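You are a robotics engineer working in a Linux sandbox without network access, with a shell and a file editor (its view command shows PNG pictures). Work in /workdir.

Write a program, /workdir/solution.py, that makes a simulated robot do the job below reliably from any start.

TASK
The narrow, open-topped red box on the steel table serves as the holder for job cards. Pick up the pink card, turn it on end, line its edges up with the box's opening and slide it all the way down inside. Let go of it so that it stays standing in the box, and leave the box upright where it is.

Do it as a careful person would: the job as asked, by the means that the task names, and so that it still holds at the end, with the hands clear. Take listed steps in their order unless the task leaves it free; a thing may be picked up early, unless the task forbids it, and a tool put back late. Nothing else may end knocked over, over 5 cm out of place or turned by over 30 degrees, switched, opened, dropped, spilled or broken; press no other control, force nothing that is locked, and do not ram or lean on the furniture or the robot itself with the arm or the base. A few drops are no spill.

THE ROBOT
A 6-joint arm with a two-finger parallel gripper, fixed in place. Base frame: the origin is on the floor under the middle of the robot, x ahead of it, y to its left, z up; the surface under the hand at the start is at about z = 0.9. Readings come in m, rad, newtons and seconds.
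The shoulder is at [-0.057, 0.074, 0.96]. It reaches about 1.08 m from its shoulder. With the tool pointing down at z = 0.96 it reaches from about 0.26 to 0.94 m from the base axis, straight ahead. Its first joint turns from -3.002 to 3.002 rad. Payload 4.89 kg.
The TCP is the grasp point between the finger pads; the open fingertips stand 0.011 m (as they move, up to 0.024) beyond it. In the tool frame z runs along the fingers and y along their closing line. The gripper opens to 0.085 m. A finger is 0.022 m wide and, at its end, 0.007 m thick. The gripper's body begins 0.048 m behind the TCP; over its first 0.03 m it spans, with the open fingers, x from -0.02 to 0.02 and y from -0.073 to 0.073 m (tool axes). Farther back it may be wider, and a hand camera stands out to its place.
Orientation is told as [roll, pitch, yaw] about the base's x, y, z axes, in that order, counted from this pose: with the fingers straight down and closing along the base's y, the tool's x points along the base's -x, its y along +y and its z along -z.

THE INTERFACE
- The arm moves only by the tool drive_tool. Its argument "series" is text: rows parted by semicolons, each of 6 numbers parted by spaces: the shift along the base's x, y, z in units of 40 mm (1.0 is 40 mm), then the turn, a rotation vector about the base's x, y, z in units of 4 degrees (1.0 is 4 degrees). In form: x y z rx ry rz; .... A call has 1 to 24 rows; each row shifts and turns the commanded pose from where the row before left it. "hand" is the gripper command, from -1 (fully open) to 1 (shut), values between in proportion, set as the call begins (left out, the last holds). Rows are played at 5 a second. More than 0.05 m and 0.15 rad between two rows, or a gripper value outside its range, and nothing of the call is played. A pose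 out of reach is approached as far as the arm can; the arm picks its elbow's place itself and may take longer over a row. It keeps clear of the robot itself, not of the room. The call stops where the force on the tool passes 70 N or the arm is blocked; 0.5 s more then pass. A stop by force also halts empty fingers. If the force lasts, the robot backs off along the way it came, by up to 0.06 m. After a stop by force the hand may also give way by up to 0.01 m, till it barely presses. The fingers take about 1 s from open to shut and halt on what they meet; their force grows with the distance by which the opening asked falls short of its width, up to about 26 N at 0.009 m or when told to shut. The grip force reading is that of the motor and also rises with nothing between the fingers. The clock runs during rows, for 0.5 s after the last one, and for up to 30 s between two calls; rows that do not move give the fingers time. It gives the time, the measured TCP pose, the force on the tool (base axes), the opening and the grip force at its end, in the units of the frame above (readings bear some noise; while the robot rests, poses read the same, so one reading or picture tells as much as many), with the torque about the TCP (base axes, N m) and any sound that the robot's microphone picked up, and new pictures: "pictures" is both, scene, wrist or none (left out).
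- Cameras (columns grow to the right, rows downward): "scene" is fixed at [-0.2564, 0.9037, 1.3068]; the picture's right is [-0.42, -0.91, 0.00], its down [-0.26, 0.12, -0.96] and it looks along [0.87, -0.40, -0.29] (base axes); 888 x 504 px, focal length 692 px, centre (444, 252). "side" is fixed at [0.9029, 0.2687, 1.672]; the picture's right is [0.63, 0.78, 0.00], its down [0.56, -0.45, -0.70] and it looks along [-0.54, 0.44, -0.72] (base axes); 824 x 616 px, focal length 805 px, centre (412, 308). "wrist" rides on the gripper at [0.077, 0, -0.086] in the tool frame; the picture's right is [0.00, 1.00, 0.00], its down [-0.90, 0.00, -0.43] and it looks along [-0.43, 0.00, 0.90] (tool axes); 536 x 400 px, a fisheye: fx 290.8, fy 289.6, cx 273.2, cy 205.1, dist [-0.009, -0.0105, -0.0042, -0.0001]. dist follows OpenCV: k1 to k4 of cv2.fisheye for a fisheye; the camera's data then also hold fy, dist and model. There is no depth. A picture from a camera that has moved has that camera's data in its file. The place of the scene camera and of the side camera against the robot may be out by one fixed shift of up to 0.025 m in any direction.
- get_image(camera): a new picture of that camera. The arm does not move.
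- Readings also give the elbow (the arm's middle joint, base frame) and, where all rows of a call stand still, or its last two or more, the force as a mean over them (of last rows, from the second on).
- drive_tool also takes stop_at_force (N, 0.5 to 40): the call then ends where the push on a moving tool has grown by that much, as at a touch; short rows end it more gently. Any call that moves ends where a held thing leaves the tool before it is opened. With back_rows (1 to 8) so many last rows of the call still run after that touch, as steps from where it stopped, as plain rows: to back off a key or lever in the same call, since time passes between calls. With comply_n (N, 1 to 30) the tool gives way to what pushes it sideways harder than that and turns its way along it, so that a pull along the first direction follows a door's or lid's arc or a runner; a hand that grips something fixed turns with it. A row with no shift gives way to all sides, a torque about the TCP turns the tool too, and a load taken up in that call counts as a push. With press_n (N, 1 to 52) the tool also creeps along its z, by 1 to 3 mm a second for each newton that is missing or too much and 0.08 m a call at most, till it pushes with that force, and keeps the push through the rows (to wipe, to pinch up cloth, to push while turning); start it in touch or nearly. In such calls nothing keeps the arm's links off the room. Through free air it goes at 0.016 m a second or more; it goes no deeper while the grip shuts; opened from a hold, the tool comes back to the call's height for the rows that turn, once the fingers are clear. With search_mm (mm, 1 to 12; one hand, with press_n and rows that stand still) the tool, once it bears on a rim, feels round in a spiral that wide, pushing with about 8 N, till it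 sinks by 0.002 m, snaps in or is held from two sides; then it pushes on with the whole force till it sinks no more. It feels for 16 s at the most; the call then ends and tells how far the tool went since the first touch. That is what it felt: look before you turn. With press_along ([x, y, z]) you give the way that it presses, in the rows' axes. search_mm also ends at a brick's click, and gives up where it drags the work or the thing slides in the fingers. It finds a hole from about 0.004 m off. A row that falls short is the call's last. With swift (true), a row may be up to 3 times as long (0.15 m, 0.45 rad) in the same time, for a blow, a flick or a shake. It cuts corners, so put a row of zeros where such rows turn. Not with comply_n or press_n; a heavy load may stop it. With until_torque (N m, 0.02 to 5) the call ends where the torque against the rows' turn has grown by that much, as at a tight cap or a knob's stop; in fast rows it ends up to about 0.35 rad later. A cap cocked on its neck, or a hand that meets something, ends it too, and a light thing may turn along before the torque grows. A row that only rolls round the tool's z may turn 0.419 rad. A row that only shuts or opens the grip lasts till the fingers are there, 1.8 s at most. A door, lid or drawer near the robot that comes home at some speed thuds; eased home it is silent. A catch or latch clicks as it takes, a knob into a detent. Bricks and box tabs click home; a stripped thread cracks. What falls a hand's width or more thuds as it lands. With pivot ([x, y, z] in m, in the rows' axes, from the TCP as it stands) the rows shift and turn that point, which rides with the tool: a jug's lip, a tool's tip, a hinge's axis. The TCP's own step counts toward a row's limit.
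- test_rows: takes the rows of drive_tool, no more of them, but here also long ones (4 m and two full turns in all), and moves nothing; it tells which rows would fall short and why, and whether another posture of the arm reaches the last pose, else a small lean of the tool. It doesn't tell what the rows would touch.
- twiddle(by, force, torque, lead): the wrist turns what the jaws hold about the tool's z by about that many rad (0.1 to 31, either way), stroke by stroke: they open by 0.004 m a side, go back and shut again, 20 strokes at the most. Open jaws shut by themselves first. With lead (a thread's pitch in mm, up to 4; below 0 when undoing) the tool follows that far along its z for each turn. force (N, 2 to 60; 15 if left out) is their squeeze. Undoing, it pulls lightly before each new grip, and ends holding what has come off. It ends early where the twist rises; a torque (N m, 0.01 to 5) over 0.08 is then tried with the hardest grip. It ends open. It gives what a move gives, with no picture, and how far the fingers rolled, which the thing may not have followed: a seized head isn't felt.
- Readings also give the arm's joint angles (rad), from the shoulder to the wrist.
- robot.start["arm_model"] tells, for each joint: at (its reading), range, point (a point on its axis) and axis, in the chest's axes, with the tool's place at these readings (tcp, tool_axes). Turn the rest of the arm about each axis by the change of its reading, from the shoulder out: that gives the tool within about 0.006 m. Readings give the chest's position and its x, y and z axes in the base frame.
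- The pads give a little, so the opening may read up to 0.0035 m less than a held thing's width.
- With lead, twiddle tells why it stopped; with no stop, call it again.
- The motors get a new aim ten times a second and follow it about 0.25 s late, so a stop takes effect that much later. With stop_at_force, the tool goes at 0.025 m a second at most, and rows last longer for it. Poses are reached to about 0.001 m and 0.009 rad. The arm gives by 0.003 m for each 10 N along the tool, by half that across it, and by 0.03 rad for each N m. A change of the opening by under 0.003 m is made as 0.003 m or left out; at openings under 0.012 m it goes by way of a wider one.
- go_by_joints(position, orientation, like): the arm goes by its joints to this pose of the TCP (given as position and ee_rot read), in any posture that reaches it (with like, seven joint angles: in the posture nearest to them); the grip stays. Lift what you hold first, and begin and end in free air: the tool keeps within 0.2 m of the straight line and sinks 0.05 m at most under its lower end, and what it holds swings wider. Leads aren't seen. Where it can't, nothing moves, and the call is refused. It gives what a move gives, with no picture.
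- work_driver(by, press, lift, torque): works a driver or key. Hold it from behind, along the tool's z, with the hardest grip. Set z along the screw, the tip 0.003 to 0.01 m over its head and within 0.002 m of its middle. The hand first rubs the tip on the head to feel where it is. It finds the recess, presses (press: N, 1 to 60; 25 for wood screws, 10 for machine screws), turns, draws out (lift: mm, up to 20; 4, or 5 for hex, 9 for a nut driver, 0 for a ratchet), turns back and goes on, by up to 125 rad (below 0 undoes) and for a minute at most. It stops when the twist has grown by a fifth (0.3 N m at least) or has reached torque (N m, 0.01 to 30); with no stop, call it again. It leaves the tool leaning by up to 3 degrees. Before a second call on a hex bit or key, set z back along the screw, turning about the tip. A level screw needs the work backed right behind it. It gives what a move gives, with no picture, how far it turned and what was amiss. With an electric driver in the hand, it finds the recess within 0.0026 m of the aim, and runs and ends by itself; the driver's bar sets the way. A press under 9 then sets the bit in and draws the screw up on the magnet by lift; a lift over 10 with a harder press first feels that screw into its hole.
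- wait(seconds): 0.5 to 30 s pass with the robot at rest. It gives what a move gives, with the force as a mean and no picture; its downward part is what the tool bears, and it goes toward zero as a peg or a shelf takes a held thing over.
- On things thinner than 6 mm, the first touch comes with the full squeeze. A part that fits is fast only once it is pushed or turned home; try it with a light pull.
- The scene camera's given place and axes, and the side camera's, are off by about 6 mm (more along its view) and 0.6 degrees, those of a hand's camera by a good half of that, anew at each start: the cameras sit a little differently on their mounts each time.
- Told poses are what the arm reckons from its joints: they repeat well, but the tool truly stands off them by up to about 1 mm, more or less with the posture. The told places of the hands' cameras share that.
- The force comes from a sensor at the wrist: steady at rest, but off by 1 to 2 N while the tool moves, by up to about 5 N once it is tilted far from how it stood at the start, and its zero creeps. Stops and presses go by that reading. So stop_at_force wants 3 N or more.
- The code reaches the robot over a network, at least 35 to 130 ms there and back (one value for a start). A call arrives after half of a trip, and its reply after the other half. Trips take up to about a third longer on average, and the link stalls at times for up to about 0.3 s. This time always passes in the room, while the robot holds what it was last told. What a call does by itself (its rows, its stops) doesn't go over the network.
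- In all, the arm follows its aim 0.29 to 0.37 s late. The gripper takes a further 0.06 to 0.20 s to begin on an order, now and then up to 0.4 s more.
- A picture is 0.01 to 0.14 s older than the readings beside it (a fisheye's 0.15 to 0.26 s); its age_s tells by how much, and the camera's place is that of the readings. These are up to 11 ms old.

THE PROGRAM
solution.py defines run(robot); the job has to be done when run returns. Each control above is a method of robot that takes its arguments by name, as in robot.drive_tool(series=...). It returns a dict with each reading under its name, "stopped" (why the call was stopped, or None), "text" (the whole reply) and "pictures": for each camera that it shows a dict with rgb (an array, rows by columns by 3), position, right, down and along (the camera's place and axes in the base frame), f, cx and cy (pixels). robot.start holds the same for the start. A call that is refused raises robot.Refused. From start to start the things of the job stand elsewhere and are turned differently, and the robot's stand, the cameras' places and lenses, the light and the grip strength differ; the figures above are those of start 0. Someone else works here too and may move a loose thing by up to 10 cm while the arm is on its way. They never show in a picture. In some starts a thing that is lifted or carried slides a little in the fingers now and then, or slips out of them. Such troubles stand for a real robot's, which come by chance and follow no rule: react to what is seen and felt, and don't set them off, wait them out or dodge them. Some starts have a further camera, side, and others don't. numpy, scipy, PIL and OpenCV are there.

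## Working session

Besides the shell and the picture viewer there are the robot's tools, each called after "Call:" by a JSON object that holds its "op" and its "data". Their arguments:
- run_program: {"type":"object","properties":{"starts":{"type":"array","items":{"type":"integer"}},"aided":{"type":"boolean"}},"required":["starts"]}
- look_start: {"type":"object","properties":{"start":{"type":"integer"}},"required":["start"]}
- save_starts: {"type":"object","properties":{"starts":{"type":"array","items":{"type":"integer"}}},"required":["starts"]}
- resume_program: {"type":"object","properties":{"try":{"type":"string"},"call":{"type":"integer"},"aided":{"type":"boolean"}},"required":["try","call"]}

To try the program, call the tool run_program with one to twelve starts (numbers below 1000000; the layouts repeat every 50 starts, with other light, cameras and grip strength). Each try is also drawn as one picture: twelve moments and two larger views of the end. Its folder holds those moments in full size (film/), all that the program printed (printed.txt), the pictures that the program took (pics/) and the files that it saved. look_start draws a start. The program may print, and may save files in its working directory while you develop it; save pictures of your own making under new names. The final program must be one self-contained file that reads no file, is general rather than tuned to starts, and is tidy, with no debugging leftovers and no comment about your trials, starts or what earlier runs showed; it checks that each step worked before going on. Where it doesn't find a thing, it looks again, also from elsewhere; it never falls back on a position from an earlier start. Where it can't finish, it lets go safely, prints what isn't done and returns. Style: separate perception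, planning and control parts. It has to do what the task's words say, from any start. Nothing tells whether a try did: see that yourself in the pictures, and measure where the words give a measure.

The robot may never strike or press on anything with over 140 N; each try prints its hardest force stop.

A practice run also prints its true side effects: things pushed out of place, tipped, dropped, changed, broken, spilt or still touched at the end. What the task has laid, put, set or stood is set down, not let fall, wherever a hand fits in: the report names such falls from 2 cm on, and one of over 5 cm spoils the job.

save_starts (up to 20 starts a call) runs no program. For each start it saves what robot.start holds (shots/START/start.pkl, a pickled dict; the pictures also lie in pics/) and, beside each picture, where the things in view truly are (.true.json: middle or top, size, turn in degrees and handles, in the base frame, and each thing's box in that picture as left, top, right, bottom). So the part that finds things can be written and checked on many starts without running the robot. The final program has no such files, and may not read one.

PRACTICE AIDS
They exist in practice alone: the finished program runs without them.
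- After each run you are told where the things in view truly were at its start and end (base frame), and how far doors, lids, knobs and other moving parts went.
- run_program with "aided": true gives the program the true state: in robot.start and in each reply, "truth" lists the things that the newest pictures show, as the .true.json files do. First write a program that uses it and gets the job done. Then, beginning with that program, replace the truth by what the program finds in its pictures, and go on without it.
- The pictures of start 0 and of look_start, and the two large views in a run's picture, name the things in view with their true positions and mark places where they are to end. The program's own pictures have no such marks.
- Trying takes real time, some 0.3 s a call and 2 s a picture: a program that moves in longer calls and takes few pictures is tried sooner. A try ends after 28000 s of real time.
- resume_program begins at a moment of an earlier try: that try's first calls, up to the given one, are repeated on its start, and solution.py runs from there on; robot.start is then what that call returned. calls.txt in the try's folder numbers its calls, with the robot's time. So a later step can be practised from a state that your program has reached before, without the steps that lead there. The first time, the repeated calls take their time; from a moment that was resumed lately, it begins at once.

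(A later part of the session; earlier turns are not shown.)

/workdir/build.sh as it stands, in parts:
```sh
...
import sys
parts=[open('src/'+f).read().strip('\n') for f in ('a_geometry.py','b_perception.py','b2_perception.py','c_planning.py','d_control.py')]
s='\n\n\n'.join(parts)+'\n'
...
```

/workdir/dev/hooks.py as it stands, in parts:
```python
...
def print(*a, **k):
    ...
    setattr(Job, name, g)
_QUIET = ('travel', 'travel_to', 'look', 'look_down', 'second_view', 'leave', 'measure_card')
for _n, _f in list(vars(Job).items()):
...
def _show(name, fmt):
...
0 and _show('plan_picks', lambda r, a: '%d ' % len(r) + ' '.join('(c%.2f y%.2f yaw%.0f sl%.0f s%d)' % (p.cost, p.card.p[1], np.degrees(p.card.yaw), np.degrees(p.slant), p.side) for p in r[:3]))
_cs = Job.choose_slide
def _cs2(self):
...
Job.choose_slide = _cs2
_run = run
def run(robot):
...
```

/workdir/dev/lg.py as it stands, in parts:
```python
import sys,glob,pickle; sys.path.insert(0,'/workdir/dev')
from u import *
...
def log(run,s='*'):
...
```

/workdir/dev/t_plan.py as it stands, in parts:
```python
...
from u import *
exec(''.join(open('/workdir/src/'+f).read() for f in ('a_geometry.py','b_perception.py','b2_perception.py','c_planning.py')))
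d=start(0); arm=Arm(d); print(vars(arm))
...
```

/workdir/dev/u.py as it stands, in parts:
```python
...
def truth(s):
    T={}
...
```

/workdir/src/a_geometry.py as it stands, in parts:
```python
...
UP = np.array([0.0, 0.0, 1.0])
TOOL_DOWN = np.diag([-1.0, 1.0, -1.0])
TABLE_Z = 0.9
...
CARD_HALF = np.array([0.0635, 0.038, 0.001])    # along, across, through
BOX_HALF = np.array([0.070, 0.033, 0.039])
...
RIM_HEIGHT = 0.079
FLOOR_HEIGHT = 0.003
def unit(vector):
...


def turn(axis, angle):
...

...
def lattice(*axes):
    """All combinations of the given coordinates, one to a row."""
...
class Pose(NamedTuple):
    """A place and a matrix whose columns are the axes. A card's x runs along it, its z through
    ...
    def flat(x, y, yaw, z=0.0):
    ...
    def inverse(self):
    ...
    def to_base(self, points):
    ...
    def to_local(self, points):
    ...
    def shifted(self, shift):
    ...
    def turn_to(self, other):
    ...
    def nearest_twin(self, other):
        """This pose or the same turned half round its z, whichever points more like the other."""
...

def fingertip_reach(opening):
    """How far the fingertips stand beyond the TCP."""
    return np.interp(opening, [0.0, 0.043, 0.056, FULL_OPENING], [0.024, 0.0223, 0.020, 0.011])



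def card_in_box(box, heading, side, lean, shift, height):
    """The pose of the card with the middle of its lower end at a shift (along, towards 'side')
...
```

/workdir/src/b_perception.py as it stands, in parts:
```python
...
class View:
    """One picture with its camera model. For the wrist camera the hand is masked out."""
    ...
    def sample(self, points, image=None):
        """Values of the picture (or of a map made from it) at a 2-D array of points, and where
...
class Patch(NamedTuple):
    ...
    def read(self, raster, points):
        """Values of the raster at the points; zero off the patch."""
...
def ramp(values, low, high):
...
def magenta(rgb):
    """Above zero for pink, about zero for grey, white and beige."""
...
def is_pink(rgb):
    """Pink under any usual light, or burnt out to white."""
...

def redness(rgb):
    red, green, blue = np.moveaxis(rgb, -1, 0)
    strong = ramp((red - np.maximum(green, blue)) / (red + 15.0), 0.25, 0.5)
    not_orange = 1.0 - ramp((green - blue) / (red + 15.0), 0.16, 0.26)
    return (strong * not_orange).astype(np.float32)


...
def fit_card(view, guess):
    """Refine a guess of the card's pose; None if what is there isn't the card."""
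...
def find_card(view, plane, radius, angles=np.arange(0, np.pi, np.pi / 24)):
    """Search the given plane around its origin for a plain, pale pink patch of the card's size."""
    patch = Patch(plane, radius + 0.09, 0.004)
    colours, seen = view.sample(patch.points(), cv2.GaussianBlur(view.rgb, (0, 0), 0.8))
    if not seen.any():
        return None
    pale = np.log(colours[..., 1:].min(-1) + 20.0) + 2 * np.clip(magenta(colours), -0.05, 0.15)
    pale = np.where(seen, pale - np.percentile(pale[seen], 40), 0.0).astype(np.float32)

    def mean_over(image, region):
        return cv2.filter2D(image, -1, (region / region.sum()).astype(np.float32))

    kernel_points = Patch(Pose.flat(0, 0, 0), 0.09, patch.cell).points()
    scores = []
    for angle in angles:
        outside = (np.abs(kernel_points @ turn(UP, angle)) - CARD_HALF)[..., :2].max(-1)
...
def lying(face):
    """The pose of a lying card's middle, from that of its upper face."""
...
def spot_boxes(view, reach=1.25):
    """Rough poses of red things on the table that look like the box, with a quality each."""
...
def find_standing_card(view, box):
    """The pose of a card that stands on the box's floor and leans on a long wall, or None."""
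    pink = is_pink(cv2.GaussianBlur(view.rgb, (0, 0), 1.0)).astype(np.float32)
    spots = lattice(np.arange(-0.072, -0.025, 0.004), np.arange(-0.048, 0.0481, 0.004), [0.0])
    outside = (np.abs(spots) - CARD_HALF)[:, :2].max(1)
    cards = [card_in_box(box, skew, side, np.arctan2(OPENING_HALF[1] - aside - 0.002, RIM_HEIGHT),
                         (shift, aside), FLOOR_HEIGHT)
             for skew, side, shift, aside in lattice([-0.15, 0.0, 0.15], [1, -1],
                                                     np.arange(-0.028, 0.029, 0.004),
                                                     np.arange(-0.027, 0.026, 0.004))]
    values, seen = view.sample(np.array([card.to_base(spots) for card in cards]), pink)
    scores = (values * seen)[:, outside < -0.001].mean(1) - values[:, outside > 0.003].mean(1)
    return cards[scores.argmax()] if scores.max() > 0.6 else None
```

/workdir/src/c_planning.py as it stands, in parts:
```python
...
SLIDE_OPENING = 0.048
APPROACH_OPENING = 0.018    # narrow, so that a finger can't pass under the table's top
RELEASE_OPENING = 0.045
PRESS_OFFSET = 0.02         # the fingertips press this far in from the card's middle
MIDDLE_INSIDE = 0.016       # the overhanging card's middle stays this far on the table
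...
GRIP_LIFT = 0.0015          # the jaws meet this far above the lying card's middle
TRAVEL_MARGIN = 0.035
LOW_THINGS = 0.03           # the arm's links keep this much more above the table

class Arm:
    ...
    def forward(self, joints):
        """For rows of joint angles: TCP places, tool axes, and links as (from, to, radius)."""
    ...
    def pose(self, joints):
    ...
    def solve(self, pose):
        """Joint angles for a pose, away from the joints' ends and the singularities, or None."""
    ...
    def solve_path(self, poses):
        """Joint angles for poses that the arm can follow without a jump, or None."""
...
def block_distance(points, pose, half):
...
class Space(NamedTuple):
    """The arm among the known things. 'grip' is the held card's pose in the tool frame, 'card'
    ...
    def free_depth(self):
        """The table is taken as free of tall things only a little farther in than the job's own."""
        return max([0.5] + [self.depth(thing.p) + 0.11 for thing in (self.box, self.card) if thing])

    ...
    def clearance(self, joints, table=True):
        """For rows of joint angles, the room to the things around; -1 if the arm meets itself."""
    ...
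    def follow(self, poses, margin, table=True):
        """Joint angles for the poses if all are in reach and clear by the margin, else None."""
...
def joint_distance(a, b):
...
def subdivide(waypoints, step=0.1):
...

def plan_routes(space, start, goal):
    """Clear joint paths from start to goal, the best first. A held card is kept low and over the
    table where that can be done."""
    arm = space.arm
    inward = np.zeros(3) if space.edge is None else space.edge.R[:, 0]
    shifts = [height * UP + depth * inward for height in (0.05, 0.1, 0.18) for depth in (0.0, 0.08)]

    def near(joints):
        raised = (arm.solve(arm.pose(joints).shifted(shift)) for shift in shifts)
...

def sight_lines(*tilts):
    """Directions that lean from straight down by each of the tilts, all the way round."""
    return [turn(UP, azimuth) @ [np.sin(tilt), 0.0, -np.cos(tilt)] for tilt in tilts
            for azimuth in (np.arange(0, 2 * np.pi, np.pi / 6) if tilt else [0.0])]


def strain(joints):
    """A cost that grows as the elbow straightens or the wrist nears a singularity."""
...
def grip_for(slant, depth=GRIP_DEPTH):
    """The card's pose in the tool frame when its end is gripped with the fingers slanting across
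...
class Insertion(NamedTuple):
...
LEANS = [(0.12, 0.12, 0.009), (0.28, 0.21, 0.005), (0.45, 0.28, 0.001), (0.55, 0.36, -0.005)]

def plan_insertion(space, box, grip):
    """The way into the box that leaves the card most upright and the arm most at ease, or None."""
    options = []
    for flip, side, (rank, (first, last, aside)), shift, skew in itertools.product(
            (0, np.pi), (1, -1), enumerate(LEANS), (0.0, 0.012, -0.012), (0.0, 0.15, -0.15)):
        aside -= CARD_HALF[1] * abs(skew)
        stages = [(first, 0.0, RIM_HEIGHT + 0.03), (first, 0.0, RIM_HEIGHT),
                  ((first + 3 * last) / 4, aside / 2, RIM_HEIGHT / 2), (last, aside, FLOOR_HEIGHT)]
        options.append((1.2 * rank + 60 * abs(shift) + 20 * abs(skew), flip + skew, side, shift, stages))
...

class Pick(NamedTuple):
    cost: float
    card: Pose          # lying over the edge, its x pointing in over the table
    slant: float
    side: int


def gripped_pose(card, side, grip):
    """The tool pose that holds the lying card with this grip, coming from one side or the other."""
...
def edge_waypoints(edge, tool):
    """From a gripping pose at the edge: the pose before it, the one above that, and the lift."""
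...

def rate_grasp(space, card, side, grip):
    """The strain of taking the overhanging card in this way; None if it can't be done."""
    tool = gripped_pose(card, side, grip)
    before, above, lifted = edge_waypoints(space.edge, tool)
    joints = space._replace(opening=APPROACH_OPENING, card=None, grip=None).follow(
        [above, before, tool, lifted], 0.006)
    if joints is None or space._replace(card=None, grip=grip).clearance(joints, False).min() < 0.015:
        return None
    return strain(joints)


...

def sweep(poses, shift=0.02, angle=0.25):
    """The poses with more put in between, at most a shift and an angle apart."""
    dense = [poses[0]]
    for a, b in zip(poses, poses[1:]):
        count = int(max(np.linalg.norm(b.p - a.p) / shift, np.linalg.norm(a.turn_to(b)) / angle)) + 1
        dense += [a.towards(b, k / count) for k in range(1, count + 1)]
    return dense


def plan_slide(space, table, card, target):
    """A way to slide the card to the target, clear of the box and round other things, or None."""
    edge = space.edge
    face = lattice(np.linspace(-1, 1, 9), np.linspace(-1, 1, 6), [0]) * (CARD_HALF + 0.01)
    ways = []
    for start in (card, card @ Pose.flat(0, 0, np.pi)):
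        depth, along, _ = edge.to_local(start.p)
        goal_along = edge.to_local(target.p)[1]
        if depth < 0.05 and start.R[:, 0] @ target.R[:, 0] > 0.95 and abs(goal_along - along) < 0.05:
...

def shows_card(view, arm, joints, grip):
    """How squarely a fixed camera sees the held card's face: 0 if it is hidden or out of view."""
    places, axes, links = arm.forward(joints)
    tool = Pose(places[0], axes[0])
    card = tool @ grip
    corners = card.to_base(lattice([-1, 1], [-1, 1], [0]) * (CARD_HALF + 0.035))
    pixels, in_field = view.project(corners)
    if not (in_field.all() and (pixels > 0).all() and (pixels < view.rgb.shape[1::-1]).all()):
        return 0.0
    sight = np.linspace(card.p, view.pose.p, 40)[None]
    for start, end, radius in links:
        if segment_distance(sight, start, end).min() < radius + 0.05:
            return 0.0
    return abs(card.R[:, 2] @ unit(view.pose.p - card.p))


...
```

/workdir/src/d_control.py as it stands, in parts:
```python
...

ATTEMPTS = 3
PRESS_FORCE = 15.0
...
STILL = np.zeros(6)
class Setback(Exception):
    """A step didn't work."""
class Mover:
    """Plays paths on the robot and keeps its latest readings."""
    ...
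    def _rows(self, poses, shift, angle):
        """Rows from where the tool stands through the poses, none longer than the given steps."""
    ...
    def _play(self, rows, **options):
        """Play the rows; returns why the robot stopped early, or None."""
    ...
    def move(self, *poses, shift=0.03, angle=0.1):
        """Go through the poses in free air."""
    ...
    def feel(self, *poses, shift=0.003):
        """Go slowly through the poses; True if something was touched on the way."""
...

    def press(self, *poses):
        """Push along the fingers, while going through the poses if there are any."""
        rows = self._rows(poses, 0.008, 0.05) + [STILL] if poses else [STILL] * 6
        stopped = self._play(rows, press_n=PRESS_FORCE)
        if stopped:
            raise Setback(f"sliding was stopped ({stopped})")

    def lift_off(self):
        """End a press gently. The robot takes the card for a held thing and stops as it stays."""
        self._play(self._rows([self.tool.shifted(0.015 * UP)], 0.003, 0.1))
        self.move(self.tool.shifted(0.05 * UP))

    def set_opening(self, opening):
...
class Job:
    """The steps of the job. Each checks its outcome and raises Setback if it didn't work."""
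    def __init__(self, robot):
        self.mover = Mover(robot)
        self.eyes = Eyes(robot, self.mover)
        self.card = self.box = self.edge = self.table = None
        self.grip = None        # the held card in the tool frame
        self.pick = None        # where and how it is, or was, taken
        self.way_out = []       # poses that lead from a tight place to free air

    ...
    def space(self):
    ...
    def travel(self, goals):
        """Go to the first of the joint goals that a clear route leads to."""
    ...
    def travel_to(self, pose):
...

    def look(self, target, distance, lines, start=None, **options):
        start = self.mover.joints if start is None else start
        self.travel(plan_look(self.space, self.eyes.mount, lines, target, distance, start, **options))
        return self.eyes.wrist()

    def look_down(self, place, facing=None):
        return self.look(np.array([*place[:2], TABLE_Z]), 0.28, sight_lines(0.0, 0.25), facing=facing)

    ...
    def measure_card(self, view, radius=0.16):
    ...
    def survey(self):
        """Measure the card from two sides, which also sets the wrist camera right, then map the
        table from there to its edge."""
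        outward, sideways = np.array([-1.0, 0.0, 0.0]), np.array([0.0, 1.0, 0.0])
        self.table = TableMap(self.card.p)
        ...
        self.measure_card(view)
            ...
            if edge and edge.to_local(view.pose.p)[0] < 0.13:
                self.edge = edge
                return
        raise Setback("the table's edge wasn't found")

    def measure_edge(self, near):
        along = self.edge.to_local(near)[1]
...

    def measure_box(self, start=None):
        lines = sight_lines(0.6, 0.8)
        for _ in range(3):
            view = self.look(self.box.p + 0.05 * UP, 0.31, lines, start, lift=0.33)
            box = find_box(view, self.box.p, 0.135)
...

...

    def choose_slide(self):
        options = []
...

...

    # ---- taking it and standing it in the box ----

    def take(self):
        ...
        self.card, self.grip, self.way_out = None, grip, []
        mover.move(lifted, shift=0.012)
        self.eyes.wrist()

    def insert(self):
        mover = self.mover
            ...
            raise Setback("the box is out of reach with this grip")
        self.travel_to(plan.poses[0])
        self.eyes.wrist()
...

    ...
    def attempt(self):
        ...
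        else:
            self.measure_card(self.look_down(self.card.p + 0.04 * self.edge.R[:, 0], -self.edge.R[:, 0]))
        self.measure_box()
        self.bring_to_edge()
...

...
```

View /tmp/a.png

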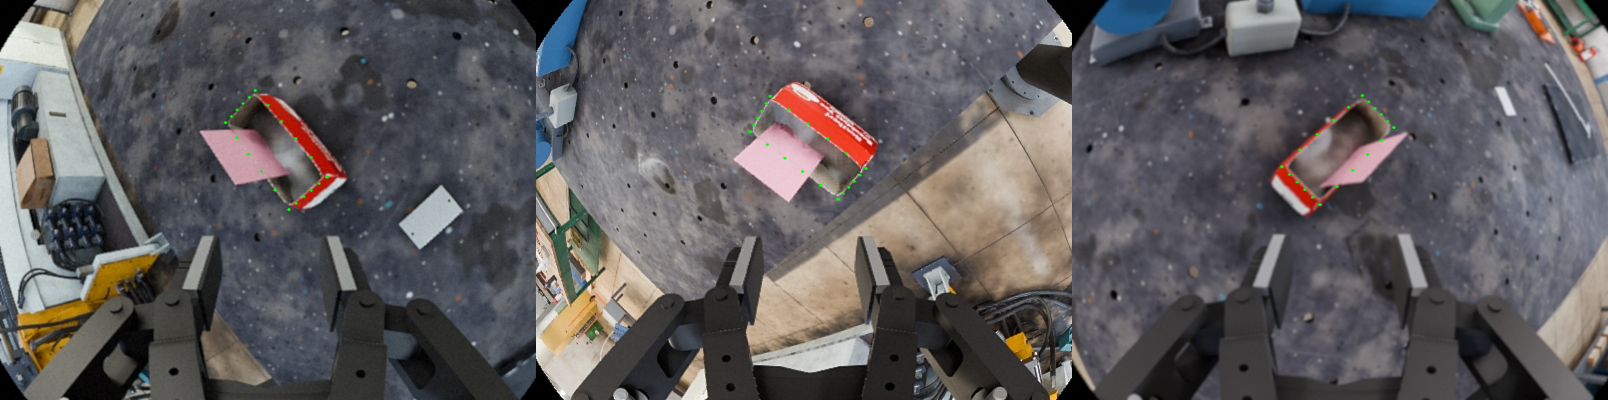

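```bash
cd /workdir; cat > dev/ed.py <<'E'
def sub(p,old,new,count=1):
    s=open(p).read(); assert old in s,(p,old[:60]); open(p,'w').write(s.replace(old,new,count))
def between(p,a,b,new):
    s=open(p).read(); i=s.index(a); j=s.index(b,i) if b else len(s); open(p,'w').write(s[:i]+new+s[j:])
A,B,B2,C,D=['/workdir/src/'+f for f in ('a_geometry.py','b_perception.py','b2_perception.py','c_planning.py','d_control.py')]
H='/workdir/dev/hooks.py'
E
python3 - <<'E'
import sys; sys.path.insert(0,'/workdir/dev')
from ed import *
sub(B,'''def redness(rgb):''','''def paleness(rgb):
    """High for the card, low for the dark top and the red box."""
    return np.log(rgb[..., 1:].min(-1) + 20.0) + 2 * np.clip(magenta(rgb), -0.05, 0.15)


def redness(rgb):''')
sub(B,"    pale = np.log(colours[..., 1:].min(-1) + 20.0) + 2 * np.clip(magenta(colours), -0.05, 0.15)\n","    pale = paleness(colours)\n")
between(B,"    pink = is_pink(cv2.GaussianBlur","    spots = lattice(np.arange(-0.072","")
between(B,"    values, seen = view.sample(np.array([card.to_base(spots)",None,'''    colours, seen = view.sample(np.array([card.to_base(spots) for card in cards]))
    face, ring = paleness(colours[:, outside < -0.001]), paleness(colours[:, outside > 0.003])
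    scores = (face.mean(1) - face.std(1) - ring.mean(1)) * (seen.mean(1) > 0.8)
    best = scores.argmax()
    pink = is_pink(colours[best, outside < -0.001]).mean()
    return cards[best] if scores[best] > 0.2 and pink > 0.75 else None
''')
# planning: routes
between(C,'def plan_routes','def sight_lines','''def exposure(space, joints):
    """For rows of joint angles, a cost for holding the card high, or near or off the table's edge."""
    if space.grip is None:
        return np.zeros(len(np.atleast_2d(joints)))
    places, axes, _ = space.arm.forward(joints)
    middles = places + axes @ space.grip.p
    return 30 * np.maximum(0.13 - space.depth(middles), 0) + 8 * (middles[:, 2] - TABLE_Z)


def arcs(space, start, goal):
    """Joint paths on which the hand turns as it would on the direct one, while the held card's
    middle follows a curve in over the table."""
    arm, grip = space.arm, space.grip
    first, last = ((arm.pose(joints) @ grip).p for joints in (start, goal))
    s = np.linspace(0, 1, 31)[:, None]
    for delay in (0.0, 0.25):
        _, axes, _ = arm.forward(start + ramp(s, delay, 1.0) * (goal - start))
        for depth, height in itertools.product((0.05, 0.16, 0.26), (0.1, 0.16, 0.22, 0.3)):
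            knots = np.array([0.9 * first + 0.1 * last, 0.3 * first + 0.7 * last])
            knots += np.maximum(depth - space.depth(knots), 0)[:, None] * space.edge.R[:, 0]
            knots[:, 2] = TABLE_Z + height
            middles = ((1 - s) ** 3 * first + 3 * s * (1 - s) * ((1 - s) * knots[0] + s * knots[1])
                       + s ** 3 * last)
            path = arm.solve_path([Pose(p - R @ grip.p, R) for p, R in zip(middles[1:-1], axes[1:-1])])
            if path is not None and np.abs(np.diff([start, *path, goal], axis=0)).max() < 0.6:
                yield [start, *path, goal]


def plan_routes(space, start, goal):
    """Clear joint paths from start to goal, the best first."""
    arm = space.arm
    inward = np.zeros(3) if space.edge is None else space.edge.R[:, 0]
    shifts = [height * UP + depth * inward for height in (0.05, 0.1, 0.18) for depth in (0.0, 0.08)]

    def near(joints):
        raised = (arm.solve(arm.pose(joints).shifted(shift)) for shift in shifts)
        return [joints] + [q for q in raised if q is not None and np.abs(q - joints).max() < 1.0]

    firsts, lasts = near(start), near(goal)
    direct = [[start, a, b, goal] for a in firsts for b in lasts]
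    if space.grip is not None:
        direct += arcs(space, start, goal)
    noise = np.random.default_rng(0).normal(size=(150, 6)) * [0.3, 0.3, 0.3, 0.5, 0.4, 0.3]
    middles = np.clip((start + goal) / 2 + noise,
                      [-2.5, 0.0, 0.4, 0.0, 0.5, -2.9], [2.5, 1.2, 2.4, 3.2, 2.6, 2.9])
    detours = [[start, a, middle, b, goal] for middle, a, b in
               zip(middles, itertools.cycle(firsts), itertools.cycle(lasts[::-1]))]
    for candidates in (direct, detours):
        rated = []
        for waypoints in candidates:
            path = subdivide(waypoints)
            room = space.clearance(path)
            places, _, _ = arm.forward(path)
            needed = np.minimum.reduce([
                np.full(len(path), TRAVEL_MARGIN),
                room[0] - 0.003 + 0.2 * np.linalg.norm(places - places[0], axis=1),
                room[-1] - 0.003 + 0.2 * np.linalg.norm(places - places[-1], axis=1)])
            if (room >= needed).all() and room[5:].min(initial=0) >= 0:
                steps = joint_distance(path[1:], path[:-1])
                rated.append((steps @ (1 + exposure(space, path[1:])), path))
        yield from (path for _, path in sorted(rated, key=lambda entry: entry[0]))


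def plan_look(space, mount, lines, target, distance, stops, facing=None, lift=0.0):
    """Joint angles that aim the wrist camera at the target along one of the sight lines, the first
    preferred, and lie close to the arm's stops before and after. The target shows an angle 'lift'
    above the picture's middle; the picture's top may be asked to face a direction."""
    options, to_tool = [], mount.inverse()
    rolls = [turn(UP, roll) @ turn([1, 0, 0], np.pi - lift) for roll in np.arange(24) * np.pi / 12]
    for rank, line in enumerate(lines):
        lean = Rotation.align_vectors([line], [-UP])[0].as_matrix()
        for axes in lean @ rolls:
            joints = space.arm.solve(Pose(target - distance * line, axes) @ to_tool)
            if joints is not None:
                askew = 0.0 if facing is None else 1.0 + axes[:, 1] @ facing
                options.append((joint_distance(joints, np.array(stops)).sum() + strain(joints)
                                + 2 * rank / len(lines) + 8 * askew, *joints))
    if not options:
        return []
    costs, joints = np.array(options)[:, 0], np.array(options)[:, 1:]
    joints = joints[np.argsort(costs + exposure(space, joints))]
    return joints[space.clearance(joints) >= TRAVEL_MARGIN]


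''')
between(C,'def plan_insertion','class Pick','''def plan_insertions(space, box, grip):
    """For each end of the box that the hand can come from, the way in that leaves the card most
    upright and the arm most at ease."""
    options = []
    for side, (rank, (first, last, aside)), shift, skew in itertools.product(
            (1, -1), enumerate(LEANS), (0.0, 0.012, -0.012), (0.0, 0.15, -0.15)):
        aside -= CARD_HALF[1] * abs(skew)
        stages = [(first, 0.0, RIM_HEIGHT + 0.03), (first, 0.0, RIM_HEIGHT),
                  ((first + 3 * last) / 4, aside / 2, RIM_HEIGHT / 2), (last, aside, FLOOR_HEIGHT)]
        options.append((1.2 * rank + 60 * abs(shift) + 20 * abs(skew), skew, side, shift, stages))
    options.sort(key=lambda option: option[0])
    holding = space._replace(box=box, card=None, grip=None, opening=0.0)
    opened = holding._replace(opening=RELEASE_OPENING)
    best, to_tool = {}, grip.inverse()
    for (cost, skew, side, shift, stages), end in itertools.product(options, (0, np.pi)):
        if end in best and cost >= best[end].cost:
            continue
        cards = [card_in_box(box, end + skew, side, lean, (shift, aside), height)
                 for lean, aside, height in stages]
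        poses = [card @ to_tool for card in cards]
        joints = holding.follow(poses, 0.003)
        back = poses[-1].shifted(-0.05 * poses[-1].R[:, 2])
        retreat = [back, back.shifted(0.04 * UP - 0.03 * unit((back.p - space.arm.base) * [1, 1, 0]))]
        if joints is None or opened.follow([poses[-1], *retreat], 0.0) is None:
            continue
        wrist = poses[-1].p - space.arm.hand * poses[-1].R[:, 2]
        cost += strain(joints) + 5 * max(space.depth(wrist) - space.depth(box.p), 0.0)
        if end not in best or cost < best[end].cost:
            best[end] = Insertion(cost, poses, retreat, cards[-1], joints)
    return list(best.values())


def insertion_cost(insertion, start):
    return insertion.cost + 0.6 * joint_distance(start, insertion.joints[0])


''')
between(C,'def rate_grasp','def sweep','''def grasp_joints(space, card, side, grip):
    """The joint path that takes the overhanging card in this way; None if it can't be done."""
    tool = gripped_pose(card, side, grip)
    before, above, lifted = edge_waypoints(space.edge, tool)
    joints = space._replace(opening=APPROACH_OPENING, card=None, grip=None).follow(
        [above, before, tool, lifted], 0.006)
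    if joints is None or space._replace(card=None, grip=grip).clearance(joints, False).min() < 0.015:
        return None
    return joints


def plan_picks(space, card):
    """Places at the edge and grips that suit both the taking and the box, the best first."""
    edge, here = space.edge, space.edge.to_local(card.p)[1]
    picks = []
    for slant in np.radians([30, 42, 52, 62, 70]):
        grip = grip_for(slant)
        insertions = plan_insertions(space, space.box, grip)
        for side, skew, shift in itertools.product(
                (1, -1), np.radians([0, -12, 12, 22]), np.arange(-0.6, 0.601, 0.04)):
            if not (insertions and 0.6 < slant + skew < 1.36):
                continue
            target = edge @ Pose.flat(MIDDLE_INSIDE, here + shift, side * skew, CARD_HALF[2])
            leeway = [target @ Pose.flat(0.0, 0.012 * k, 0.05 * k) for k in (0, -1, 1)]
            paths = list(itertools.takewhile(
                lambda path: path is not None, (grasp_joints(space, pose, side, grip) for pose in leeway)))
            if len(paths) == len(leeway):
                cost = (min(insertion_cost(insertion, paths[0][-1]) for insertion in insertions)
                        + strain(paths[0]) + 2 * abs(shift) + 2 * abs(skew) + abs(slant - 0.85))
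                picks.append(Pick(cost, target, slant, side))
    return sorted(picks, key=lambda pick: pick.cost)


class Slide(NamedTuple):
    cost: float
    hold: Pose          # the pressing tool in the card's frame
    cards: list         # the poses that the card is taken through


def pressing_pose(offset, yaw, tilt=0.0):
    """The tool, in the card's frame, with its fingertips on the card's face."""
    axes = turn(UP, yaw) @ turn([0, 1, 0], tilt) @ TOOL_DOWN
    tips = np.array([offset, 0.0, CARD_HALF[2] + 0.011 * abs(np.sin(tilt))])
    return Pose(tips - fingertip_reach(SLIDE_OPENING) * axes[:, 2], axes)


''')
between(C,'def plan_slide','def shows_card','''def rate_way(space, table, cards):
    """A cost for sliding the card through these poses; infinite if it would meet the box."""
    stops = np.column_stack([[card.p[:2] for card in cards], np.unwrap([card.yaw for card in cards])])
    lengths = np.linalg.norm(np.diff(stops, axis=0) * [1, 1, 0.08], axis=1)
    steps = np.vstack([np.linspace(a, b, int(length / 0.015) + 2)
                       for a, b, length in zip(stops, stops[1:], lengths)])
    face = lattice(np.linspace(-1, 1, 9), np.linspace(-1, 1, 6), [0]) * (CARD_HALF + 0.008)
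    points = np.einsum("nij,kj->nki", Rotation.from_rotvec(np.outer(steps[:, 2], UP)).as_matrix(), face)
    points += np.column_stack([steps[:, :2], np.full(len(steps), TABLE_Z)])[:, None]
    room = block_distance(points * [1, 1, 0], space.box.shifted(-TABLE_Z * UP), BOX_HALF + [0, 0, 1]).min(1)
    if room.min() < min(0.012, room[0] - 0.002):
        return np.inf
    clutter = (table.clutter_at(points) * (space.depth(points) > 0.03)).mean(1)
    return 3 * lengths.sum() + 3 * clutter.sum()


def can_drag(space, cards, hold):
    """Whether the arm can keep this hold through the poses, with its fingertips over the table."""
    tools = [pose @ hold for pose in sweep(cards, 0.03)]
    tips = lattice([-0.011, 0.011], [-0.031, 0.031], [fingertip_reach(SLIDE_OPENING)])
    if min(space.depth(tool.to_base(tips)).min() for tool in tools) < 0.003:
        return False
    bare = space._replace(opening=SLIDE_OPENING, grip=None)
    ends = [pose.shifted(HOVER * UP) for pose in (tools[0], tools[-1])]
    path = bare.arm.solve_path([ends[0], *tools, ends[1]])
    return path is not None and bare._replace(card=None).clearance(path, False).min() >= 0.008


def plan_slide(space, table, card, target):
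    """A way to slide the card to the target, clear of the box and round other things, or None."""
    edge = space.edge
    holds = [pressing_pose(PRESS_OFFSET, quarter * np.pi / 2) for quarter in (0, 2, 1, 3)]
    holds = [hold for hold in holds if can_drag(space, [target], hold)]
    depth, along, _ = edge.to_local(card.p)
    goal_along, ways = edge.to_local(target.p)[1], []
    for start in (card, card @ Pose.flat(0, 0, np.pi)):
        usable = [hold for hold in holds if can_drag(space, [start], hold)]
        if not usable:
            continue
        if depth < 0.05 and start.R[:, 0] @ target.R[:, 0] > 0.95 and abs(goal_along - along) < 0.05:
            ways.append((0.0, [start, target], usable))
        for lane, aside, early in itertools.product(
                (0.06, 0.1, 0.16, 0.24), (0.0, 0.07, -0.07, 0.14, -0.14), (False, True)):
            stops = [(max(depth, lane), along + aside, start),
                     (lane, along + aside, target if early else start), (lane, goal_along, target)]
            cards = [Pose(edge.to_base([d, s, CARD_HALF[2]]), like.R) for d, s, like in stops]
            ways.append((2 * lane + 0.1 * early, [start, *cards, target], usable))
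    rated = [(cost + rate_way(space, table, cards), cards, usable) for cost, cards, usable in ways]
    for cost, cards, usable in sorted(rated, key=lambda entry: entry[0])[:25]:
        for hold in usable if np.isfinite(cost) else []:
            if can_drag(space, cards, hold):
                return Slide(cost, hold, cards)
    return None


def plan_fetch(space, table, card):
    """A short straight slide, with the hand leaning if need be, that brings an awkwardly lying card
    nearer to the middle of the arm's reach; or None."""
    goal = space.arm.base + 0.62 * unit((card.p - space.arm.base) * [1, 1, 0])
    goal = goal + max(0.15 - space.depth(goal), 0.0) * space.edge.R[:, 0]
    ways = []
    for length, bearing in itertools.product((0.07, 0.15), np.arange(16) * np.pi / 8):
        cards = [card, card.shifted(length * turn(UP, bearing)[:, 0])]
        if space.depth(cards[1].p) > 0.07:
            ways.append((rate_way(space, table, cards) + 10 * np.linalg.norm((goal - cards[1].p)[:2]), cards))
    holds = [pressing_pose(0.0, yaw, tilt) for tilt in (0.0, 0.3, -0.3, 0.55, -0.55, 0.75, -0.75)
             for yaw in np.arange(12) * np.pi / 6]
    holds = [hold for hold in holds if can_drag(space, [card], hold)]
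    for cost, cards in sorted(ways, key=lambda entry: entry[0])[:12]:
        for hold in holds if np.isfinite(cost) else []:
            if can_drag(space, cards, hold):
                return Slide(cost, hold, cards)
    return None


def plan_approach(space, table, card):
    """The pick and the slide to it that cost least together; without one, a fetch and no pick."""
    options = []
    for pick in plan_picks(space, card)[:40]:
        if len(options) == 10 or options and pick.cost > options[0][0].cost + 1.5:
            break
        slide = plan_slide(space, table, card, pick.card)
        if slide:
            options.append((pick, slide))
    if options:
        return min(options, key=lambda option: option[0].cost + option[1].cost)
    return None, plan_fetch(space, table, card)


''')
sub(C,"TRAVEL_MARGIN = 0.035\n","HOVER = 0.06                # the fingertips wait this far over the card\nTRAVEL_MARGIN = 0.035\n")
sub(C,"return max([0.5] + [self.depth(thing.p) + 0.11 for thing in (self.box, self.card) if thing])","return max([0.5] + [self.depth(thing.p) + 0.11 for thing in (self.box, self.card) if thing])")
# control
between(D,'    def press(self','    def lift_off','''    def press(self, *poses):
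        """Push down, while going through the poses if there are any; False if stopped early."""
        rows = self._rows(poses, 0.008, 0.05) + [STILL] if poses else [STILL] * 6
        return not self._play(rows, press_n=PRESS_FORCE, press_along=[0, 0, -1])

''')
between(D,'    def look(self','    def look_down','''    def look(self, target, distance, lines, next_stop=None, **options):
        stops = [self.mover.joints] if next_stop is None else [self.mover.joints, next_stop, next_stop]
        self.travel(plan_look(self.space, self.eyes.mount, lines, target, distance, stops, **options))
        return self.eyes.wrist()

''')
sub(D,"def measure_box(self, start=None):","def measure_box(self, next_stop=None):")
sub(D,"0.31, lines, start, lift=0.33)","0.31, lines, next_stop, lift=0.33)")
between(D,'    def choose_slide','    # ---- taking it','''    def look_at_card(self):
        place = self.card.p + 0.04 * self.edge.R[:, 0]
        self.measure_card(self.look_down(place, -self.edge.R[:, 0]))
        self.card = self.card.nearest_twin(self.edge)

    def card_is_at(self, expected):
        """Measure the card under the fingers; False if it isn't close to the expected pose."""
        found = fit_card(self.eyes.wrist(), expected.shifted(CARD_HALF[2] * UP))
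        self.card = lying(found.pose) if found else expected
        return bool(found) and apart(self.card, expected) < 0.012

    def slide(self, plan):
        """Drag the card with the fingertips, leg by leg, for as long as it is seen to follow."""
        mover = self.mover
        mover.set_opening(SLIDE_OPENING)
        self.travel_to((plan.cards[0] @ plan.hold).shifted(HOVER * UP))
        if not self.card_is_at(plan.cards[0]):
            return
        tool = self.card @ plan.hold
        self.way_out = [tool.shifted(HOVER * UP)]
        mover.move(tool.shifted(0.03 * UP))
        if not mover.feel(tool.shifted(-0.008 * UP)) or mover.tool.p[2] > tool.p[2] + 0.007:
            raise Setback("the card doesn't lie flat on the table")
        self.way_out = []
        follows = mover.press() and self.card_is_at(self.card)
        for goal in plan.cards[1:]:
            if follows and apart(self.card, goal) > 0.005:
                hold = self.card.inverse() @ mover.tool
                follows = mover.press(*[pose @ hold for pose in sweep([self.card, goal])])
                follows &= self.card_is_at(mover.tool @ hold.inverse())
        mover.lift_off()

    def ready_to_take(self):
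        return (self.edge.to_local(self.card.p)[0] < MIDDLE_INSIDE + 0.005 and grasp_joints(
            self.space, self.card, self.pick.side, grip_for(self.pick.slant)) is not None)

    def bring_to_edge(self):
        for _ in range(8):
            self.pick, slide = plan_approach(self.space, self.table, self.card)
            if slide is None:
                raise Setback("no way to the table's edge was found")
            if self.pick and not self.edge_known_at(self.pick.card.p):
                self.measure_edge(self.pick.card.p)
                continue
            self.slide(slide)
            self.look_at_card()
            if self.pick and self.ready_to_take():
                return
        raise Setback("the card didn't come to lie over the edge")

''')
sub(D,'''    def measure_edge(self, near):''','''    def edge_known_at(self, place):
        return self.edge_measured and abs(self.edge.to_local(place)[1]) < 0.2

    def measure_edge(self, near):''')
sub(D,'''                self.edge = edge
                return
        self.edge = None''','''                self.edge, self.edge_measured = edge, True
                return
        self.edge = None''')
sub(D,'''                self.edge = edge
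                return
        raise Setback("the table's edge wasn't found")''','''                self.edge, self.edge_measured = edge, False
                return
        raise Setback("the table's edge wasn't found")''')
sub(D,"        self.grip = None        # the held","        self.edge_measured = False\n        self.grip = None        # the held")
sub(D,'''        mover.move(lifted, shift=0.012)
        self.eyes.wrist()
''','''        mover.move(lifted, shift=0.02)
''')
between(D,'    def insert(self):','        self.travel_to(plan.poses[0])','''    def choose_insertion(self):
        plans = plan_insertions(self.space, self.box, self.grip)
        if not plans:
            raise Setback("the box is out of reach with this grip")
        return min(plans, key=lambda plan: insertion_cost(plan, self.mover.joints))

    def insert(self):
        mover = self.mover
        self.measure_box(self.choose_insertion().joints[0])
        plan = self.choose_insertion()
''')
sub(D,"            self.measure_card(self.look_down(self.card.p + 0.04 * self.edge.R[:, 0], -self.edge.R[:, 0]))\n        self.measure_box()","            self.look_at_card()\n        self.measure_box()")
sub(D,"ATTEMPTS = 3","ATTEMPTS = 5")
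sub(A,'''def fingertip_reach''','''def apart(first, second):
    """About how far the points of a card-sized thing move from one pose to the other."""
    return np.linalg.norm(first.p - second.p) + 0.07 * np.linalg.norm(first.turn_to(second))


def fingertip_reach''')
between(H,"_cs = Job.choose_slide","_run = run","""_show('plan_approach', lambda r, a: ('-' if r[0] is None else 'pick c%.2f y%.2f yaw%.0f sl%.0f s%d' % (r[0].cost, r[0].card.p[1], np.degrees(r[0].card.yaw), np.degrees(r[0].slant), r[0].side)) + (' none' if r[1] is None else ' slide cost %.2f hold %.0f ' % (r[1].cost, np.degrees(r[1].hold.yaw)) + ' '.join('(%.3f %.3f %.0f)' % (*c.p[:2], np.degrees(c.yaw)) for c in r[1].cards)))
""")
sub(H,"'leave', 'measure_card')","'leave', 'measure_card', 'edge_known_at', 'ready_to_take', 'choose_insertion')")
E
./build.sh dev
cat > dev/t_carry.py <<'E'
import sys,time,pickle,os; sys.path.insert(0,'/workdir/dev')
from lg import *
DEP=[.2,.054,.181,.051,.245,.247,.33,.348,.053,.099,.255,.103,.178,.181,.071,.046,.123,.167,.124,.265,.288,.152,.227,.2,.03,.105,.145,.24,.085,.205]
class Bare:
    def clutter_at(s,p): return np.zeros(p.shape[:-1])
def layout(s):
    d=start(s); T=truth(s); c=T['job card']; b=T.get('tea box')
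    card=Pose.flat(*c['centre'][:2],np.radians(c['yaw']),0.901)
    if b: box=Pose.flat(*b.get('top',b.get('centre'))[:2],np.radians(b['yaw']),0.9)
    else: box=max((x for k in ('scene','side') for x in spot_boxes(View(d['pictures'][k]))),key=lambda x:x[1])[0]
    yaw=np.radians(-42.3 if s==23 else 2.7); edge=Pose.flat(*(card.p-DEP[s]*turn(UP,yaw)[:,0])[:2],yaw,0.9)
    m=Mover(type('R',(),{'start':d})); mount=m.tool.inverse()@View(d['pictures']['wrist']).pose
    return m,mount,card,box,edge
def desc(sp,route):
    P=[sp.arm.pose(q) for q in route]; m=type('M',(),{'tool':P[0]}); n=len(Mover._rows(m,P[1:],0.028,0.091))
    mid=np.array([(p@sp.grip).p for p in P]); dep=sp.depth(mid)
    return 'rows %2d out %2.0f zmax %.2f dmin %.2f'%(n,n*(dep<0.08).mean(),mid[:,2].max()-0.9,dep.min())
def sim(m,mount,card,box,edge):
    arm=m.arm; sp=Space(arm,0.048,edge,box,card); t0=time.process_time()
    p,sl=plan_approach(sp,Bare(),card); t1=time.process_time()
    if p is None: return 'no pick; fetch %s %.1fs'%(sl and (sl.cards[1].p[:2],np.degrees(np.arccos(-sl.hold.R[2,2])).round()),t1-t0)
    g=grip_for(p.slant); sp=Space(arm,0.0,edge,box,None,g); q=grasp_joints(sp,p.card,p.side,g)[-1]
    ins=min(plan_insertions(sp,box,g),key=lambda i:insertion_cost(i,q)); out='c%.1f y%.2f sl%.0f s%2d slide %.1f | ins c%.1f lean %.0f'%(p.cost,p.card.p[1],np.degrees(p.slant),p.side,sl.cost,ins.cost,np.degrees(np.arccos(-ins.card.R[2,0])))
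    r=next(plan_routes(sp,q,ins.joints[0]),None); out+=' | direct '+(desc(sp,r) if r is not None else 'NONE')
    looks=plan_look(sp,mount,sight_lines(0.6,0.8),box.p+0.05*UP,0.31,[q,ins.joints[0],ins.joints[0]],lift=0.33)
    if len(looks)==0: return out+' no look'
    for a,b in ((q,looks[0]),(looks[0],ins.joints[0])):
        r=next(plan_routes(sp,a,b),None); out+=' | '+(desc(sp,r) if r is not None else 'NONE')
    return out+' %.1f %.1fs'%(t1-t0,time.process_time()-t1)
if __name__=='__main__':
  for s in eval(sys.argv[1]): print('%2d'%s,sim(*layout(s)),flush=True)
E
export OMP_NUM_THREADS=1 OPENBLAS_NUM_THREADS=1; python3 dev/t_carry.py "range(15)" > /tmp/o1 & python3 dev/t_carry.py "range(15,30)" > /tmp/o2; wait; cat /tmp/o1 /tmp/o2
```

```text
 0 c2.1 y0.51 sl62 s-1 slide 1.0 | ins c0.1 lean 7 | direct rows 52 out  9 zmax 0.39 dmin 0.02 | rows 36 out  5 zmax 0.17 dmin 0.02 | rows 10 out  0 zmax 0.21 dmin 0.31 1.4 0.8s
 1 c1.7 y0.35 sl42 s-1 slide 0.8 | ins c0.0 lean 7 | direct rows 19 out  3 zmax 0.20 dmin 0.02 | rows 20 out  3 zmax 0.14 dmin 0.02 | rows  8 out  0 zmax 0.20 dmin 0.23 1.3 0.6s
 2 c4.0 y0.48 sl62 s-1 slide 1.0 | ins c1.7 lean 7 | direct NONE | rows 36 out  6 zmax 0.15 dmin 0.02 | rows  8 out  0 zmax 0.21 dmin 0.15 1.4 1.1s
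 3 c5.1 y0.52 sl62 s-1 slide 0.6 | ins c2.4 lean 16 | direct rows 53 out  7 zmax 0.20 dmin 0.02 | rows 39 out  3 zmax 0.15 dmin 0.02 | rows  8 out  0 zmax 0.20 dmin 0.31 1.7 0.7s
 4 c1.9 y0.48 sl52 s-1 slide 0.9 | ins c0.0 lean 7 | direct NONE | rows 55 out 31 zmax 0.33 dmin -0.15 | rows  9 out  0 zmax 0.21 dmin 0.32 1.5 1.6s
 5 c2.1 y0.35 sl52 s-1 slide 1.2 | ins c0.0 lean 7 | direct rows 51 out 43 zmax 0.35 dmin -0.21 | rows 19 out  2 zmax 0.24 dmin 0.03 | rows 35 out  0 zmax 0.24 dmin 0.09 1.3 1.3s
 6 c3.0 y0.24 sl62 s-1 slide 1.6 | ins c0.0 lean 7 | direct rows 51 out  8 zmax 0.35 dmin 0.02 | rows 29 out  5 zmax 0.20 dmin 0.02 | rows 15 out  0 zmax 0.21 dmin 0.13 2.0 1.5s
 7 c1.9 y0.35 sl52 s-1 slide 1.2 | ins c0.0 lean 7 | direct NONE | rows 23 out  4 zmax 0.17 dmin 0.02 | rows 12 out  0 zmax 0.21 dmin 0.37 1.8 1.2s
 8 c2.4 y0.37 sl62 s-1 slide 0.5 | ins c0.0 lean 7 | direct rows 41 out  5 zmax 0.20 dmin 0.02 | rows 53 out 25 zmax 0.32 dmin 0.02 | rows  8 out  0 zmax 0.20 dmin 0.16 1.4 1.4s
 9 c2.2 y0.46 sl62 s-1 slide 0.6 | ins c0.0 lean 7 | direct rows 40 out 18 zmax 0.20 dmin 0.02 | rows 34 out  4 zmax 0.14 dmin 0.02 | rows  8 out  0 zmax 0.20 dmin 0.12 1.3 0.8s
10 c2.3 y-0.23 sl52 s 1 slide 1.0 | ins c0.0 lean 7 | direct rows 43 out  4 zmax 0.20 dmin 0.02 | rows 44 out  5 zmax 0.15 dmin 0.02 | rows  8 out  0 zmax 0.21 dmin 0.35 2.4 0.8s
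11 c3.6 y0.38 sl52 s-1 slide 0.4 | ins c1.2 lean 12 | direct rows 48 out  4 zmax 0.20 dmin 0.02 | rows 28 out  2 zmax 0.25 dmin 0.03 | rows 29 out  0 zmax 0.25 dmin 0.14 1.6 1.0s
12 c3.1 y0.33 sl52 s-1 slide 0.9 | ins c1.2 lean 12 | direct rows 44 out  3 zmax 0.20 dmin 0.03 | rows 36 out  3 zmax 0.18 dmin 0.03 | rows  8 out  0 zmax 0.21 dmin 0.23 1.7 0.9s
13 c1.7 y0.44 sl52 s-1 slide 0.7 | ins c0.0 lean 7 | direct rows 43 out  5 zmax 0.20 dmin 0.02 | rows 36 out  3 zmax 0.18 dmin 0.03 | rows  9 out  0 zmax 0.21 dmin 0.23 1.4 0.9s
14 c1.9 y0.47 sl52 s-1 slide 0.6 | ins c0.0 lean 7 | direct rows 40 out  4 zmax 0.20 dmin 0.02 | rows 34 out  2 zmax 0.16 dmin 0.03 | rows  8 out  0 zmax 0.21 dmin 0.14 1.5 0.8s
15 c2.4 y0.31 sl62 s-1 slide 0.6 | ins c0.0 lean 7 | direct rows 47 out 47 zmax 0.20 dmin 0.02 | rows 30 out  5 zmax 0.24 dmin 0.02 | rows 40 out  1 zmax 0.24 dmin 0.07 1.5 1.0s
16 c1.9 y0.46 sl52 s-1 slide 0.7 | ins c0.0 lean 7 | direct rows 43 out 11 zmax 0.31 dmin 0.02 | rows 38 out  5 zmax 0.14 dmin 0.02 | rows  8 out  0 zmax 0.20 dmin 0.39 1.3 1.0s
17 c2.1 y0.33 sl42 s-1 slide 0.8 | ins c0.0 lean 7 | direct rows 44 out 35 zmax 0.35 dmin -0.21 | rows 20 out  2 zmax 0.23 dmin 0.03 | rows 24 out  0 zmax 0.23 dmin 0.10 1.7 1.2s
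18 c3.5 y0.44 sl70 s-1 slide 0.7 | ins c1.3 lean 7 | direct rows 48 out 10 zmax 0.37 dmin 0.02 | rows 33 out  7 zmax 0.14 dmin 0.02 | rows  8 out  0 zmax 0.21 dmin 0.38 1.6 0.8s
19 c5.0 y0.45 sl52 s-1 slide 0.9 | ins c3.3 lean 16 | direct rows 39 out 14 zmax 0.30 dmin 0.02 | rows 38 out 12 zmax 0.32 dmin 0.02 | rows  8 out  0 zmax 0.20 dmin 0.17 1.6 1.1s
20 c4.4 y0.47 sl52 s-1 slide 1.5 | ins c2.5 lean 12 | direct NONE | rows 24 out  3 zmax 0.17 dmin 0.02 | rows  7 out  0 zmax 0.21 dmin 0.41 1.3 0.8s
21 c4.5 y0.48 sl62 s-1 slide 0.9 | ins c2.4 lean 16 | direct rows 45 out  6 zmax 0.20 dmin 0.02 | rows 30 out  5 zmax 0.20 dmin 0.02 | rows 12 out  0 zmax 0.20 dmin 0.14 1.2 0.7s
22 c1.8 y0.34 sl52 s-1 slide 0.9 | ins c0.0 lean 7 | direct rows 52 out 27 zmax 0.35 dmin -0.07 | rows 43 out 13 zmax 0.32 dmin 0.02 | rows  8 out  0 zmax 0.20 dmin 0.32 2.0 1.9s
23 c1.8 y0.16 sl42 s-1 slide 0.8 | ins c0.0 lean 7 | direct rows 38 out 10 zmax 0.27 dmin 0.02 | rows 36 out 15 zmax 0.20 dmin 0.02 | rows  7 out  0 zmax 0.20 dmin 0.20 1.9 1.4s
24 c2.3 y-0.29 sl52 s 1 slide 0.6 | ins c0.0 lean 7 | direct rows 36 out  3 zmax 0.20 dmin 0.02 | rows 32 out  1 zmax 0.14 dmin 0.03 | rows  8 out  0 zmax 0.20 dmin 0.32 1.7 1.0s
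25 c2.2 y0.37 sl62 s-1 slide 0.6 | ins c0.0 lean 7 | direct rows 51 out 11 zmax 0.36 dmin 0.02 | rows 27 out  4 zmax 0.26 dmin 0.02 | rows 37 out  0 zmax 0.26 dmin 0.13 1.5 1.4s
26 c5.1 y0.46 sl52 s-1 slide 1.1 | ins c3.0 lean 7 | direct rows 43 out  4 zmax 0.20 dmin 0.02 | rows 41 out  3 zmax 0.17 dmin 0.03 | rows  8 out  0 zmax 0.21 dmin 0.29 1.4 0.9s
27 c2.2 y0.33 sl52 s-1 slide 1.1 | ins c0.0 lean 7 | direct rows 48 out  9 zmax 0.35 dmin 0.02 | rows 53 out 25 zmax 0.32 dmin 0.02 | rows  7 out  0 zmax 0.20 dmin 0.18 1.8 1.7s
28 c2.3 y-0.08 sl52 s 1 slide 0.4 | ins c0.0 lean 7 | direct rows 39 out  4 zmax 0.20 dmin 0.02 | rows 38 out  3 zmax 0.16 dmin 0.02 | rows  8 out  0 zmax 0.21 dmin 0.27 1.7 1.1s
29 c2.2 y0.43 sl52 s-1 slide 0.7 | ins c0.6 lean 7 | direct rows 35 out 27 zmax 0.27 dmin -0.03 | rows 30 out  9 zmax 0.15 dmin 0.02 | rows  8 out  0 zmax 0.21 dmin 0.12 1.5 0.9s
```

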